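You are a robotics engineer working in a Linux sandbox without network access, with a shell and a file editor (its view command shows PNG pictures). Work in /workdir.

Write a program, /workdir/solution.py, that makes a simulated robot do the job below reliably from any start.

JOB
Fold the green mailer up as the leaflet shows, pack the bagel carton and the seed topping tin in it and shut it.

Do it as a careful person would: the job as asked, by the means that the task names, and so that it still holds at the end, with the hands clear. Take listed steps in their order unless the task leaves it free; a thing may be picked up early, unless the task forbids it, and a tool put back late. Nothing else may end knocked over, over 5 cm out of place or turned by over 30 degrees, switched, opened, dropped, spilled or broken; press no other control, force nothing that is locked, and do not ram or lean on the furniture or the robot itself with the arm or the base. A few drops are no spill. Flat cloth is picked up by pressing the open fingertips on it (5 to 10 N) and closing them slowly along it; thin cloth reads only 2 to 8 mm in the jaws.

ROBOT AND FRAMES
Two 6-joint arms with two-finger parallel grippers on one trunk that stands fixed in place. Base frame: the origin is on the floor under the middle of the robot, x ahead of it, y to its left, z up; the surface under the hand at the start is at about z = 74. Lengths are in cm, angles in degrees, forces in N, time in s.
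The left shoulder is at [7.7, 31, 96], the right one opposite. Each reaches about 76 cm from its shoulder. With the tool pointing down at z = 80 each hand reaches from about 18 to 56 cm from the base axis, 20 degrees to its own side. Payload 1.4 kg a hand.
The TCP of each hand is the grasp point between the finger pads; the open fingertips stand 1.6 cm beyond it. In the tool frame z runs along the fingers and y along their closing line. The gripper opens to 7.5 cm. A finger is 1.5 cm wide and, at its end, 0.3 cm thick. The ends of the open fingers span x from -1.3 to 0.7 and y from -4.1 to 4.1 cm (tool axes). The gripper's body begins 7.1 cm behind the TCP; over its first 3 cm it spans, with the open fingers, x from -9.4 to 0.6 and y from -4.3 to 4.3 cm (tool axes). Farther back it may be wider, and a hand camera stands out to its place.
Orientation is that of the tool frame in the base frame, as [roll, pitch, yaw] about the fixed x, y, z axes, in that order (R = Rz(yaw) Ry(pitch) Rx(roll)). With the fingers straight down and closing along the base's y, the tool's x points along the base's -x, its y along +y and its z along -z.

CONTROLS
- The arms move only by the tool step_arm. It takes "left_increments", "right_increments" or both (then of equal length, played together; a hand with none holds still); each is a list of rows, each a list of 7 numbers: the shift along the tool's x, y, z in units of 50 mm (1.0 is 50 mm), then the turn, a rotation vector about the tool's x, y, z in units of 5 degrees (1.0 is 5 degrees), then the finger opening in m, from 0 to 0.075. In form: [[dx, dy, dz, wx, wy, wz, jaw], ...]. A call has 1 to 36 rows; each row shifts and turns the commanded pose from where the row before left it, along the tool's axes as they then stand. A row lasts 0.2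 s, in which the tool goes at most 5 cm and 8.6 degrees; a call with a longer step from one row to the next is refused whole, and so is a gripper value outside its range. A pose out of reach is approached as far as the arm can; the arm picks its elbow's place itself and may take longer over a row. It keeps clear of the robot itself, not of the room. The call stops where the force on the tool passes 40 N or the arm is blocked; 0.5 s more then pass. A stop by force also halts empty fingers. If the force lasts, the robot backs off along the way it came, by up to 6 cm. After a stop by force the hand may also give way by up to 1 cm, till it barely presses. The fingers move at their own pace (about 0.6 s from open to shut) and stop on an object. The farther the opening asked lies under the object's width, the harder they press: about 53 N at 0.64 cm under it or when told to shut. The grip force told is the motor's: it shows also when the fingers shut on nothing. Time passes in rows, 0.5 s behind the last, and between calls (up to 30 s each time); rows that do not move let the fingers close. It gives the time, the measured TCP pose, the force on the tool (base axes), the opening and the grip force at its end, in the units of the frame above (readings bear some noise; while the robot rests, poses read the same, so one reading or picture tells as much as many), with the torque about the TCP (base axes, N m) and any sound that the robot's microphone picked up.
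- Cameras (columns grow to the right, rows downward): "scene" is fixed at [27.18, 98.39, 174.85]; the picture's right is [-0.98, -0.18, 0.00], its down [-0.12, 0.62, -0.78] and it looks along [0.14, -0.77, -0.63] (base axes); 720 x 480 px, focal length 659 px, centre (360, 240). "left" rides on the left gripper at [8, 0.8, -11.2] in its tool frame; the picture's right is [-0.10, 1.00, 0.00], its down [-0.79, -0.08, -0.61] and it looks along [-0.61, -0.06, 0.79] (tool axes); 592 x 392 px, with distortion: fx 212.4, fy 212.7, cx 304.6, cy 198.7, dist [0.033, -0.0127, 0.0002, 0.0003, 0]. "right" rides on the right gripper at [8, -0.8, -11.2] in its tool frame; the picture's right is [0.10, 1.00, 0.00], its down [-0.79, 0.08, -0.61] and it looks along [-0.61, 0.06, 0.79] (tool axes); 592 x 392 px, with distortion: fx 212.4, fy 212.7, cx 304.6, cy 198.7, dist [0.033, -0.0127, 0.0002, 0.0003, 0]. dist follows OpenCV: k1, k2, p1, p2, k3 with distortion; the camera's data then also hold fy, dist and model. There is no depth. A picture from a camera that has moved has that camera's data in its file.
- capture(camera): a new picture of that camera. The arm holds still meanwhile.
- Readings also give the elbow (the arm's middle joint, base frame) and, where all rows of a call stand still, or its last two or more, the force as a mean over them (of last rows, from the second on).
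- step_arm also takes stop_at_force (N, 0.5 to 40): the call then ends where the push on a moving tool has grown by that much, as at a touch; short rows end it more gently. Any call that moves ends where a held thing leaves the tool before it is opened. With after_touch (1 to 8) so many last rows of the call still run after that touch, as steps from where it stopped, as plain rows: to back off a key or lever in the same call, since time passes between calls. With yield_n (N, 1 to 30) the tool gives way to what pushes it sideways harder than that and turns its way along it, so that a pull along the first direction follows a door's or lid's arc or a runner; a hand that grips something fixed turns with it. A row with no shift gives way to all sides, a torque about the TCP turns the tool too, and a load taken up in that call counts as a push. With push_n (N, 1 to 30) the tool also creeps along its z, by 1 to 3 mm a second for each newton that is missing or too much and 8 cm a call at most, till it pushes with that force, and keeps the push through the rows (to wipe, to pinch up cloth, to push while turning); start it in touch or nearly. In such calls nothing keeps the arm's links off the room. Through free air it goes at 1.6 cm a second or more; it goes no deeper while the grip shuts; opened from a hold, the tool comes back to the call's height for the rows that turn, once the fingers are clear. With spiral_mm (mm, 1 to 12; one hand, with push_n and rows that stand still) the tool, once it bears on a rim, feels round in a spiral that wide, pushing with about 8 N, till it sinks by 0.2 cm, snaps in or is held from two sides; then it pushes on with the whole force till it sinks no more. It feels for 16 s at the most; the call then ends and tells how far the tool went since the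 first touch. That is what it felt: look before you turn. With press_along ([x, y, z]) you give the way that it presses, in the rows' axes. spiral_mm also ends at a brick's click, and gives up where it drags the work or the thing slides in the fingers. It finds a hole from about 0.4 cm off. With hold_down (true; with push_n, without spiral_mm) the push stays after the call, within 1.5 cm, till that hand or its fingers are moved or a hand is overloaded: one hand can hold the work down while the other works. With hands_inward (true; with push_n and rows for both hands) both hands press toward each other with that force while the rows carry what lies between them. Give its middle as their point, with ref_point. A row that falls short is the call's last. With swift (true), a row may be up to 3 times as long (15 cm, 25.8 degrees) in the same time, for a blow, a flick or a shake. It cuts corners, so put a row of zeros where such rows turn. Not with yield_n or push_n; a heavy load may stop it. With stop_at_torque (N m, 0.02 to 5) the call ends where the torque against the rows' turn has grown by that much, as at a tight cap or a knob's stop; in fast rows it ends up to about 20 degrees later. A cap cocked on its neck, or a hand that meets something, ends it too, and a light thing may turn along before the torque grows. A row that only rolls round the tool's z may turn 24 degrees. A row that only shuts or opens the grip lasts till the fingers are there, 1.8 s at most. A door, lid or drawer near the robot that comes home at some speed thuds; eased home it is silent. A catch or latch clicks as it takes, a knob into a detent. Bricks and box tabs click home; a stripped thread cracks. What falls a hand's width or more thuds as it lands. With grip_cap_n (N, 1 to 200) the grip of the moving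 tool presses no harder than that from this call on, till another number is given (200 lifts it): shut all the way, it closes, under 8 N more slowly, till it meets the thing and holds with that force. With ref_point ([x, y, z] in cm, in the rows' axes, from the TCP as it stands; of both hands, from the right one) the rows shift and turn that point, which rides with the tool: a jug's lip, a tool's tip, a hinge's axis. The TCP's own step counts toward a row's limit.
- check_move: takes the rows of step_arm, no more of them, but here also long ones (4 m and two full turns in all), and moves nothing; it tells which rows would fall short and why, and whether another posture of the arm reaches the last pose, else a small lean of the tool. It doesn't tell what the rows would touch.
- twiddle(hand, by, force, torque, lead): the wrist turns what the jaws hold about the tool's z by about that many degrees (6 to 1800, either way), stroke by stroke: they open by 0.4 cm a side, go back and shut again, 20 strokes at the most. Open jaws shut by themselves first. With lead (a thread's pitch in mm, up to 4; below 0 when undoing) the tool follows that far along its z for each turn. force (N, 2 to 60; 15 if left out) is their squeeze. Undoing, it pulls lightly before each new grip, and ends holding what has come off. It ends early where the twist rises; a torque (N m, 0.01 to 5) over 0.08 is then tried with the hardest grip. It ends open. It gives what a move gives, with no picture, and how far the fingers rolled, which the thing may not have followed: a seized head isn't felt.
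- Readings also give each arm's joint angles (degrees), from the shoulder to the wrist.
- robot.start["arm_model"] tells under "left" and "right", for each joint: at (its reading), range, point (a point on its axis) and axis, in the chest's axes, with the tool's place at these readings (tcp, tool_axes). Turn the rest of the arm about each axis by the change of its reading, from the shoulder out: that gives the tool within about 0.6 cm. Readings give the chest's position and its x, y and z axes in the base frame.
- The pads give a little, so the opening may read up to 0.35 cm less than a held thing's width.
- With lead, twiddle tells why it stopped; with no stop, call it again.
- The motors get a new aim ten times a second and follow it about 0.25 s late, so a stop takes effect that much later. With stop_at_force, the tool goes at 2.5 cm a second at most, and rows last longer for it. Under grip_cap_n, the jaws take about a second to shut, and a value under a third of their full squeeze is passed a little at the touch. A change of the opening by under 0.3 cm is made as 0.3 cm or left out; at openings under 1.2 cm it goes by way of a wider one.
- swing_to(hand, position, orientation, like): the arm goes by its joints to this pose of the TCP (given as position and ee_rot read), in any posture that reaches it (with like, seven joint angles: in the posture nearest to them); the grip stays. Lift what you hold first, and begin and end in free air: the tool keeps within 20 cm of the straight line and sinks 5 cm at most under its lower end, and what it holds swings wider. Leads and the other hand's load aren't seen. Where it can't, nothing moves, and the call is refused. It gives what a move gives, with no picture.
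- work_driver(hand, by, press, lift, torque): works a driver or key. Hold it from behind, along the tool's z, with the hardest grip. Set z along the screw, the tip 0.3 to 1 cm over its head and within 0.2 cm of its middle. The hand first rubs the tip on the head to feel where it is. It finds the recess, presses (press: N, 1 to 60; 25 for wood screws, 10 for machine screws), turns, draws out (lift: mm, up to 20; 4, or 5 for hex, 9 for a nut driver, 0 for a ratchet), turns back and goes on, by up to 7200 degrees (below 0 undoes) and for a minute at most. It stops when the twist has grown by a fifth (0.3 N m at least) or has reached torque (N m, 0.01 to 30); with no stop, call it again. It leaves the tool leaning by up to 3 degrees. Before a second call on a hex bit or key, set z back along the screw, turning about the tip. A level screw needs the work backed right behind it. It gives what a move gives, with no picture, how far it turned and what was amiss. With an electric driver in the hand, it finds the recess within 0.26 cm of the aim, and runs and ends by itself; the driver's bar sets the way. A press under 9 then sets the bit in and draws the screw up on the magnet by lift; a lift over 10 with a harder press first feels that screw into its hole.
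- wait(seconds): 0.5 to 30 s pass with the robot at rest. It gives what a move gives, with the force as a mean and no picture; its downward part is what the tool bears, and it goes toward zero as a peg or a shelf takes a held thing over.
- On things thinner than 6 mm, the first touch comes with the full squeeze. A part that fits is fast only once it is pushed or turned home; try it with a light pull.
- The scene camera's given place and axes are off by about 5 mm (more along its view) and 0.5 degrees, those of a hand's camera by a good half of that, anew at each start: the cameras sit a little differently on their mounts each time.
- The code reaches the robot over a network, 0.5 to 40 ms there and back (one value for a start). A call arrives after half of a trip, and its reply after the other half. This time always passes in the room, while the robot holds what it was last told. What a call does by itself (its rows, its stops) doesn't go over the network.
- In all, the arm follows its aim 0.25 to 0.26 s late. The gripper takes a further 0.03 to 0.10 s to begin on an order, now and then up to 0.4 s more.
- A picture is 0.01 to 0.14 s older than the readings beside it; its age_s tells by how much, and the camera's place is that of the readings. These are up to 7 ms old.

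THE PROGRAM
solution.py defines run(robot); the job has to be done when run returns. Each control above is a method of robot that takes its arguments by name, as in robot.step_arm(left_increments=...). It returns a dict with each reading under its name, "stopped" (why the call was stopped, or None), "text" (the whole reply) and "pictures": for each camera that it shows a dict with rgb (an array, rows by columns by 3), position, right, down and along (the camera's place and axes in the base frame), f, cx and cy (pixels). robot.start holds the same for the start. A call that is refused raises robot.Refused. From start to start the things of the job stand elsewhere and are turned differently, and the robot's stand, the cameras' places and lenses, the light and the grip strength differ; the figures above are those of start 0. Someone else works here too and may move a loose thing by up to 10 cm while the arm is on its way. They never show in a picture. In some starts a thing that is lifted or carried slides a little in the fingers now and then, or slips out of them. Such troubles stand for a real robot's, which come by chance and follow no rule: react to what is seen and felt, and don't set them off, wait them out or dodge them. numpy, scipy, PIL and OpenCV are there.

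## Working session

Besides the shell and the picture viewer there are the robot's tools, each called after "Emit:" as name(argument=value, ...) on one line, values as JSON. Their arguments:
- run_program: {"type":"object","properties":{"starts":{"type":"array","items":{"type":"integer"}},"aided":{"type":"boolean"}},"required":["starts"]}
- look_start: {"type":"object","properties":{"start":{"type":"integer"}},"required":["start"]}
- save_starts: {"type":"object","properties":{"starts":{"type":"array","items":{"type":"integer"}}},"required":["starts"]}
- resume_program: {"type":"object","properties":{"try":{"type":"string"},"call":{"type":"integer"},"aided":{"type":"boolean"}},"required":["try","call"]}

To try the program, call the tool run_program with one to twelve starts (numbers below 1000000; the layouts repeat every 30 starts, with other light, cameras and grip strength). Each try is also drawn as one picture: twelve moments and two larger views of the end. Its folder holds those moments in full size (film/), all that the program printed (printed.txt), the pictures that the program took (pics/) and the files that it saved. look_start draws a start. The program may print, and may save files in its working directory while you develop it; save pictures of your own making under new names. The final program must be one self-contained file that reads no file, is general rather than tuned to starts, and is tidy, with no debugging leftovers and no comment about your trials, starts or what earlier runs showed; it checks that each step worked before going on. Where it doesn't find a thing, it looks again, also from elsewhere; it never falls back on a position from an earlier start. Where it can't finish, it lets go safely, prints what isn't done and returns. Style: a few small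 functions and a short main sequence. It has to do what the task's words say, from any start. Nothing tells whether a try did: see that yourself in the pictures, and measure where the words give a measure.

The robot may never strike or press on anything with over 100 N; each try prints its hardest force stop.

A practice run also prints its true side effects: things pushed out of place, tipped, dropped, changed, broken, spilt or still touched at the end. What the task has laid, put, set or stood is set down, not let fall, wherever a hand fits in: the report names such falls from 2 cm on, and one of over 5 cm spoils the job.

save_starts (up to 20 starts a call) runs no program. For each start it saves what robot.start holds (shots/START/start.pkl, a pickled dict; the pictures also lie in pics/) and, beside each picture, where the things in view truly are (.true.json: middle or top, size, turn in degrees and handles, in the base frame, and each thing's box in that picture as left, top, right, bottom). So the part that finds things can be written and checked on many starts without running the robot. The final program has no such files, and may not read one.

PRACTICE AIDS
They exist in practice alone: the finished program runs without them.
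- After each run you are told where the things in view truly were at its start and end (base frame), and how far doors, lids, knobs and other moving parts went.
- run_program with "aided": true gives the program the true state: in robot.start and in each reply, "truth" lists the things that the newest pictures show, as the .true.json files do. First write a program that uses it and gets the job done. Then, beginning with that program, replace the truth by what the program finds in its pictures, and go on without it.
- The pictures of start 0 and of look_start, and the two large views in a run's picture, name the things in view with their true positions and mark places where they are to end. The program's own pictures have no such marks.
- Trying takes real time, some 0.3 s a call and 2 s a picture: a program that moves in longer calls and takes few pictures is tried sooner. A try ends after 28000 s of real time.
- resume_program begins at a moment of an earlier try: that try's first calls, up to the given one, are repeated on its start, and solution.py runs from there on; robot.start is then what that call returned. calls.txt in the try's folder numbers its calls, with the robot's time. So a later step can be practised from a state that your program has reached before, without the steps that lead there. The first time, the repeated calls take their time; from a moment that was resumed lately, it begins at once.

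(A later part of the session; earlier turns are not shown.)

View /workdir/runs/113_start133/film.png

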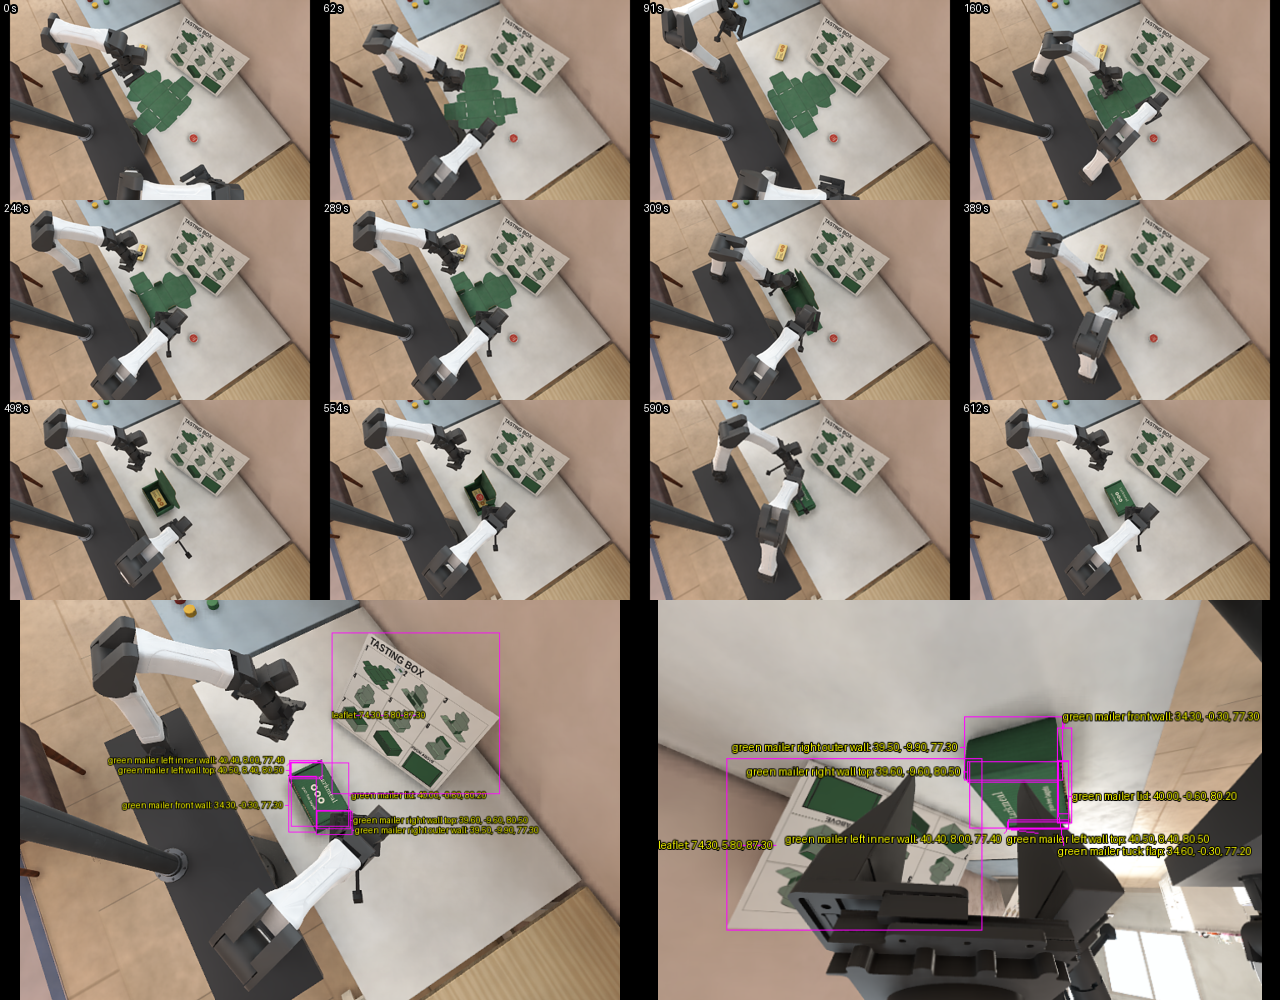

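View /workdir/runs/113_start141/film.png

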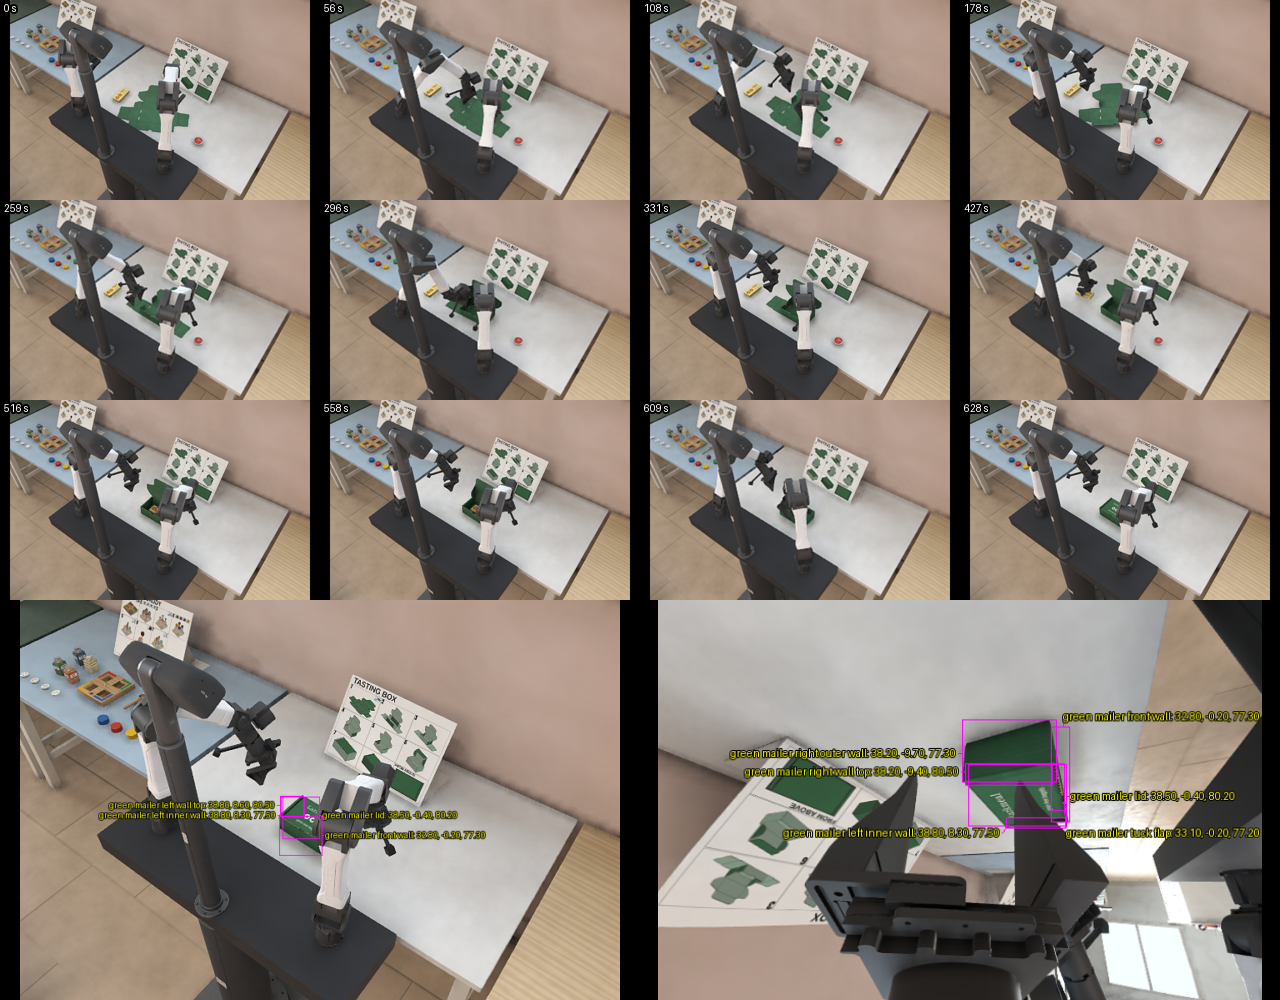

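```bash
cd /workdir && for s in 132 133 141; do echo "== $s"; grep -n swing_to runs/113_start$s/calls.txt | tr '\n' ';'; echo; grep -n check_move runs/113_start$s/calls.txt | tr '\n' ';'; echo; ls runs/113_start$s/pics | grep png | tr '\n' ' '; echo; ls runs/113_start$s/film | tr '\n' ' '; echo; done
```

```text
== 132

19:19 25.0 s check_move;22:22 28.2 s check_move;28:28 33.4 s check_move;300:300 367.8 s check_move;303:303 371.2 s check_move;333:333 403.4 s check_move;336:336 407.4 s check_move;
000_left.png 000_right.png 000_scene.png 002_scene.png 004_left.png 005_right.png 008_left.png 009_right.png 011_left.png 012_right.png 015_left.png 016_right.png 018_scene.png 020_left.png 024_left.png 031_left.png 037_scene.png 038_scene.png 039_left.png 040_right.png 045_scene.png 046_left.png 047_right.png 052_scene.png 053_left.png 054_right.png 056_scene.png 058_left.png 059_right.png 062_left.png 063_right.png 065_left.png 066_right.png 069_left.png 070_right.png 080_scene.png 081_left.png 086_scene.png 087_left.png 092_scene.png 093_left.png 099_scene.png 100_left.png 110_scene.png 111_right.png 115_scene.png 116_right.png 120_scene.png 121_right.png 127_scene.png 128_right.png 133_scene.png 134_left.png 135_right.png 149_scene.png 150_left.png 151_right.png 173_scene.png 174_left.png 175_right.png 187_scene.png 188_left.png 189_right.png 190_scene.png 191_left.png 192_right.png 194_scene.png 195_right.png 206_scene.png 207_left.png 208_right.png 209_scene.png 210_left.png 211_right.png 213_scene.png 214_left.png 225_scene.png 226_left.png 227_right.png 228_scene.png 229_left.png 230_right.png 231_scene.png 232_left.png 233_right.png 245_scene.png 246_right.png 277_scene.png 278_left.png 279_right.png 280_scene.png 281_left.png 282_right.png 287_scene.png 288_left.png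 321_scene.png 322_left.png 323_right.png 325_left.png 331_left.png 339_left.png 343_scene.png 344_right.png 346_left.png 355_left.png 359_right.png 366_right.png 374_right.png 377_scene.png 378_left.png 380_right.png 387_right.png 390_scene.png 391_left.png 392_right.png 395_scene.png 396_right.png 403_scene.png 404_left.png 417_scene.png 418_left.png 419_right.png 420_scene.png 421_left.png 422_right.png 427_scene.png 428_right.png 454_scene.png 455_left.png 456_right.png 465_scene.png 466_left.png 467_right.png 
00_0s.png 01_39s.png 02_93s.png 03_122s.png 04_212s.png 05_254s.png 06_291s.png 07_320s.png 08_403s.png 09_450s.png 10_518s.png 11_530s.png 
== 133
28:28 41.6 s swing_to;30:30 46.6 s swing_to;377:377 473.2 s swing_to;380:380 477.7 s swing_to;476:476 596.6 s swing_to;479:479 600.9 s swing_to;
330:330 416.2 s check_move;333:333 421.8 s check_move;360:360 453.5 s check_move;363:363 457.6 s check_move;389:389 484.4 s check_move;392:392 488.4 s check_move;
000_left.png 000_right.png 000_scene.png 002_scene.png 004_left.png 005_right.png 008_left.png 009_right.png 011_left.png 012_right.png 015_left.png 016_right.png 018_scene.png 019_scene.png 020_scene.png 021_left.png 022_right.png 037_scene.png 039_left.png 040_right.png 043_left.png 044_right.png 046_left.png 047_right.png 050_left.png 051_right.png 053_scene.png 054_scene.png 055_scene.png 056_left.png 057_right.png 062_scene.png 063_left.png 064_right.png 069_scene.png 070_left.png 071_right.png 073_scene.png 075_left.png 076_right.png 079_left.png 080_right.png 082_left.png 083_right.png 086_left.png 087_right.png 097_scene.png 098_left.png 102_scene.png 103_left.png 107_scene.png 108_left.png 114_scene.png 115_left.png 124_scene.png 125_right.png 129_scene.png 130_right.png 134_scene.png 135_right.png 141_scene.png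 142_right.png 147_scene.png 148_left.png 149_right.png 163_scene.png 164_left.png 165_right.png 187_scene.png 188_left.png 189_right.png 201_scene.png 202_left.png 203_right.png 204_scene.png 205_left.png 206_right.png 208_scene.png 209_right.png 220_scene.png 221_left.png 222_right.png 223_scene.png 224_left.png 225_right.png 227_scene.png 228_left.png 239_scene.png 240_left.png 241_right.png 242_scene.png 243_left.png 244_right.png 245_scene.png 246_left.png 247_right.png 259_scene.png 260_right.png 307_scene.png 308_left.png 309_right.png 310_scene.png 311_left.png 312_right.png 317_scene.png 318_left.png 349_scene.png 350_left.png 351_right.png 353_left.png 359_left.png 364_left.png 368_scene.png 369_right.png 371_left.png 380_left.png 384_right.png 391_right.png 397_right.png 410_scene.png 411_left.png 412_right.png 414_right.png 420_right.png 425_right.png 428_scene.png 429_left.png 431_right.png 440_right.png 443_scene.png 444_left.png 445_right.png 448_scene.png 449_right.png 456_scene.png 457_left.png 470_scene.png 471_left.png 472_right.png 473_scene.png 474_left.png 475_right.png 479_scene.png 480_right.png 510_scene.png 511_left.png 512_right.png 519_scene.png 520_left.png 521_right.png 
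00_0s.png 01_62s.png 02_91s.png 03_160s.png 04_246s.png 05_289s.png 06_309s.png 07_389s.png 08_498s.png 09_554s.png 10_590s.png 11_612s.png 
== 141
249:249 316.6 s swing_to;255:255 324.3 s swing_to;323:323 401.7 s swing_to;326:326 404.9 s swing_to;391:391 475.9 s swing_to;394:394 479.6 s swing_to;505:505 612.6 s swing_to;508:508 617.1 s swing_to;
17:17 22.5 s check_move;20:20 25.0 s check_move;28:28 31.8 s check_move;305:305 378.2 s check_move;308:308 381.9 s check_move;335:335 412.0 s check_move;338:338 415.8 s check_move;341:341 419.0 s check_move;369:369 448.9 s check_move;372:372 453.0 s check_move;403:403 487.0 s check_move;406:406 491.2 s check_move;409:409 493.0 s check_move;
000_left.png 000_right.png 000_scene.png 002_scene.png 004_left.png 005_right.png 008_left.png 009_right.png 012_left.png 013_right.png 015_left.png 016_right.png 019_scene.png 022_left.png 031_left.png 037_scene.png 039_right.png 040_scene.png 041_left.png 042_right.png 047_scene.png 048_left.png 049_right.png 054_scene.png 055_left.png 056_right.png 058_scene.png 060_left.png 061_right.png 064_left.png 065_right.png 067_left.png 068_right.png 071_left.png 072_right.png 082_scene.png 083_left.png 088_scene.png 089_left.png 094_scene.png 095_left.png 101_scene.png 102_left.png 112_scene.png 113_right.png 117_scene.png 118_right.png 122_scene.png 123_right.png 129_scene.png 130_right.png 135_scene.png 136_left.png 137_right.png 151_scene.png 152_left.png 153_right.png 175_scene.png 176_left.png 177_right.png 189_scene.png 190_left.png 191_right.png 192_scene.png 193_left.png 194_right.png 196_scene.png 197_right.png 208_scene.png 209_left.png 210_right.png 211_scene.png 212_left.png 213_right.png 215_scene.png 216_left.png 227_scene.png 228_left.png 229_right.png 230_scene.png 231_left.png 232_right.png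 233_scene.png 234_left.png 235_right.png 247_scene.png 248_right.png 283_scene.png 284_left.png 285_right.png 286_scene.png 287_left.png 288_right.png 293_scene.png 294_left.png 326_scene.png 327_left.png 328_right.png 330_left.png 336_left.png 341_left.png 357_scene.png 358_left.png 359_right.png 361_left.png 367_left.png 370_left.png 378_left.png 382_scene.png 383_right.png 385_left.png 392_left.png 396_right.png 403_right.png 410_right.png 413_scene.png 414_left.png 427_scene.png 428_left.png 429_right.png 431_right.png 437_right.png 440_right.png 445_right.png 448_scene.png 449_left.png 451_right.png 460_right.png 463_scene.png 464_left.png 465_right.png 468_scene.png 469_right.png 476_scene.png 477_left.png 490_scene.png 491_left.png 492_right.png 493_scene.png 494_left.png 495_right.png 506_scene.png 507_left.png 508_right.png 513_scene.png 514_right.png 542_scene.png 543_left.png 544_right.png 551_scene.png 552_left.png 553_right.png 
00_0s.png 01_56s.png 02_108s.png 03_178s.png 04_259s.png 05_296s.png 06_331s.png 07_427s.png 08_516s.png 09_558s.png 10_609s.png 11_628s.png 
```

```bash
cd /workdir && python3 - <<'E'
from PIL import Image, ImageDraw
L=[('133',['020_scene','037_scene','397_right','412_right','414_right']),('141',['336_left','341_left','357_scene','361_left','367_left']),('141',['403_right','410_right','413_scene','427_scene','437_right'])]
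W,H=380,253
im=Image.new('RGB',(W*5,H*3))
for j,(s,ns) in enumerate(L):
    for i,n in enumerate(ns):
        p=Image.open(f'runs/113_start{s}/pics/{n}.png').convert('RGB').resize((W,H))
        ImageDraw.Draw(p).text((4,4),s+' '+n,fill=(255,255,0))
        im.paste(p,(i*W,j*H))
im.save('tmp/tr.png')
E
sed -n 18,34p runs/113_start133/calls.txt | tr '\n' ';'; echo; sed -n 364,382p runs/113_start133/calls.txt | tr '\n' ';'; echo; sed -n 312,328p runs/113_start141/calls.txt | tr '\n' ';'; echo;  sed -n 374,396p runs/113_start141/calls.txt | tr '\n' ';'; sed -n 948,992p solution.py
```

```text
18 22.5 s capture;19 22.5 s capture;20 22.5 s capture;21 26.7 s step_arm;22 33.1 s step_arm;23 33.8 s step_arm;24 35.2 s step_arm;25 35.9 s step_arm;26 37.2 s step_arm;27 40.8 s step_arm;28 41.6 s swing_to;29 45.8 s step_arm;30 46.6 s swing_to;31 47.3 s step_arm;32 47.4 s capture;33 51.0 s step_arm;34 51.0 s capture;
364 459.1 s step_arm;365 459.8 s step_arm;366 462.0 s step_arm;367 462.7 s step_arm;368 462.7 s capture;369 464.8 s step_arm;370 465.5 s step_arm;371 466.4 s step_arm;372 467.8 s step_arm;373 468.5 s step_arm;374 469.8 s step_arm;375 471.0 s step_arm;376 472.5 s step_arm;377 473.2 s swing_to;378 474.4 s step_arm;379 476.9 s step_arm;380 477.7 s swing_to;381 477.7 s capture;382 477.7 s capture;
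312 386.1 s capture;313 387.2 s step_arm;314 390.8 s step_arm;315 392.9 s step_arm;316 393.6 s step_arm;317 394.9 s step_arm;318 395.7 s step_arm;319 396.7 s step_arm;320 398.0 s step_arm;321 399.2 s step_arm;322 400.9 s step_arm;323 401.7 s swing_to;324 402.8 s step_arm;325 404.2 s step_arm;326 404.9 s swing_to;327 405.0 s capture;328 405.0 s capture;
374 455.3 s step_arm;375 456.1 s step_arm;376 458.4 s step_arm;377 459.2 s step_arm;378 459.2 s capture;379 460.4 s step_arm;380 464.1 s step_arm;381 464.2 s capture;382 464.2 s capture;383 467.7 s step_arm;384 468.5 s step_arm;385 469.2 s step_arm;386 470.6 s step_arm;387 471.3 s step_arm;388 472.7 s step_arm;389 473.8 s step_arm;390 475.2 s step_arm;391 475.9 s swing_to;392 477.1 s step_arm;393 478.8 s step_arm;394 479.6 s swing_to;395 479.6 s capture;396 479.7 s capture;

def touch_down(tip, r, force):
    return [(tip + Z, r), (tip, r), *[(tip, r, 0, -k * force * Z) for k in (0, 0.3, 0.6, 1)]]


def slide(bench, shift, spin):
    """Presses a fingertip of each hand on the flat blank, and shifts and turns it about its hub."""
    hands, state, ways = bench.hands, bench.state, {}
    press = 11 if abs(spin) > 20 or np.linalg.norm(shift) > 5 else 6
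    for arm in hands.arms:
        tips = np.array([hub_of(state) + k * shift + turn(Z, state[2] + k * spin) @ (-2.8 * Y) + CARD * Z
                         + turn(Z, (k - 0.5) * spin) @ (-arm.sign * 11.5 * Y) for k in np.linspace(0, 1, 7)])
        pulls = np.vstack([0 * Z, unit(np.diff(tips, axis=0)) / 2])
        ways[arm] = [(tip, reach_out(arm, tip), 0, press * (pull - Z)) for tip, pull in zip(tips, pulls)]
    hands.play({arm: hands.swing(arm, way[0][0] + 5 * Z, way[0][1], 0) for arm, way in ways.items()})
    hands.play({arm: hands.line(arm, touch_down(*way[0][:2], press) + way, 1.2) for arm, way in ways.items()})
    for arm in hands.arms:
        tip, r = arm.pose()
        ways[arm] = [(tip, r, 0, -press * Z), (tip + 0.5 * Z, r), (tip + 6 * Z, r), (tip + 12 * Z - 6 * arm.sign * Y, r, 7)]
    hands.play({arm: hands.line(arm, way) for arm, way in ways.items()})


def find_blank(bench):
    """Finds the flat blank wherever it lies, in the scene camera and the hands' cameras together."""
    views = [bench.eyes.take(name) for name in ("scene", "left", "right")]
    guess = spot_blank(views)
    spread = np.r_[2, 2, 5, np.full(len(guess) - 3, 1e-3)]
    bench.state, count, _ = fit(views, guess, spread, [view.play for view in views], (2.5, 1.5, 0.8, 0.4))
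    if count < 60:
        raise Trouble("the blank is not to be seen")


def bring(bench, goal):
    """Slides the blank to its goal.  It lags the fingers by a third, and is turned a little nearer to the robot."""
    def misses():
        spin = wrap(goal[2] - bench.state[2])
        return hub_of(goal) - hub_of(bench.state) - 2 * X * (abs(spin) > 25), spin
    for _ in until(lambda: np.all(np.abs(np.r_[misses()]) < [1, 1.5, 1, 3]), 16, "the blank does not slide"):
        shift, spin = misses()
        far = np.linalg.norm(shift)
        slide(bench, unit(shift) * min(1.4 * far, 13), np.clip(1.5 * spin, -75, 75) * (far < 7))
        find_blank(bench)
```

View /workdir/tmp/tr.png

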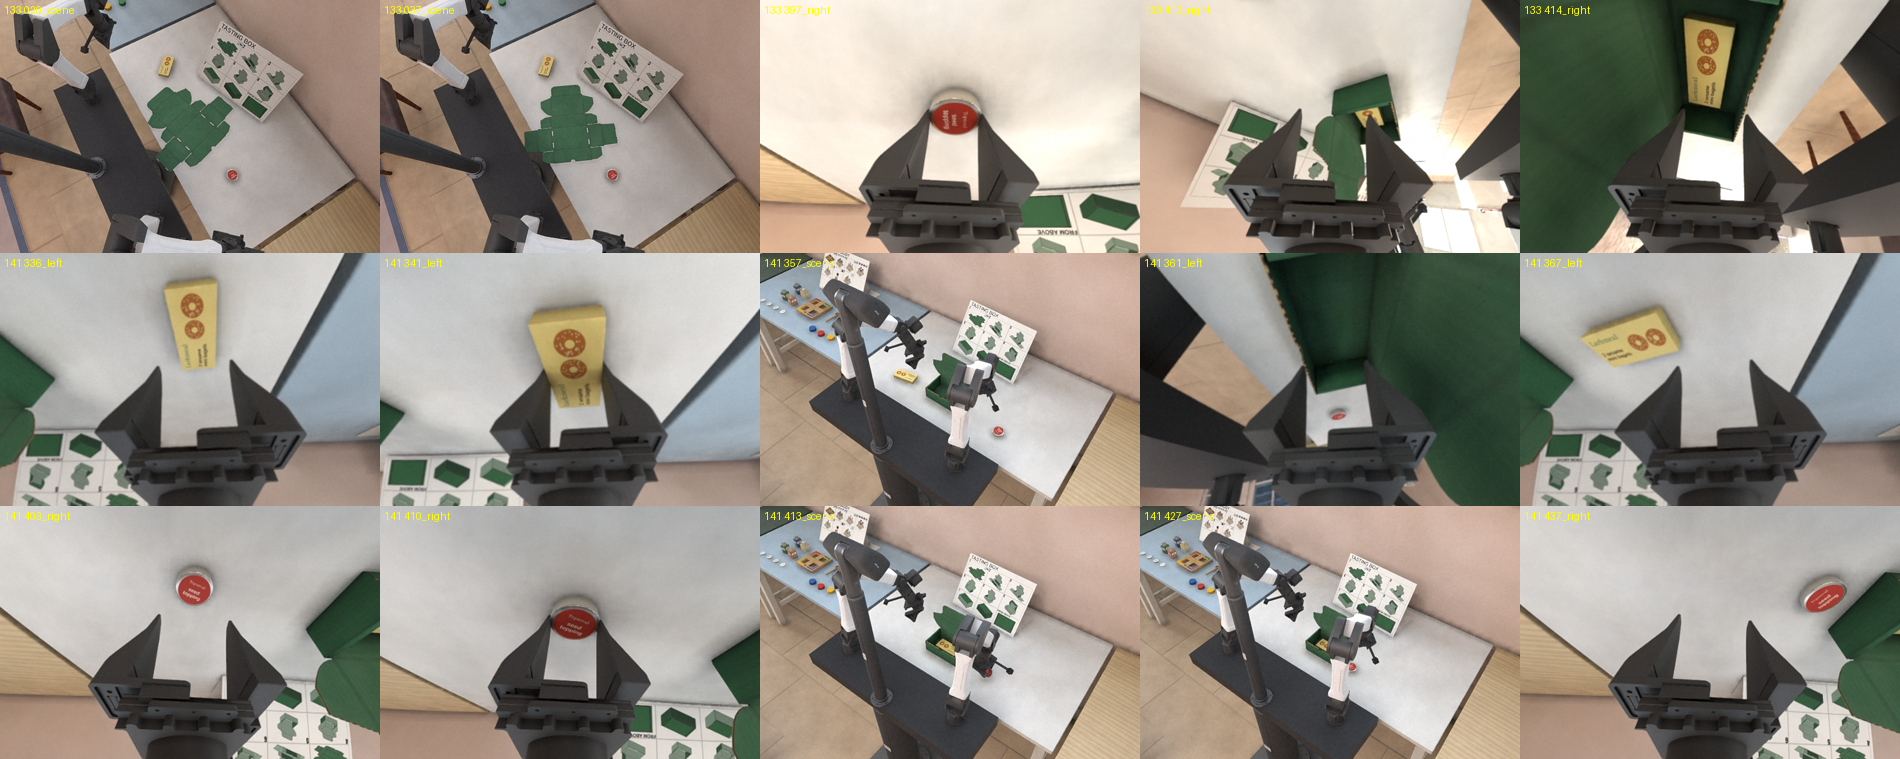

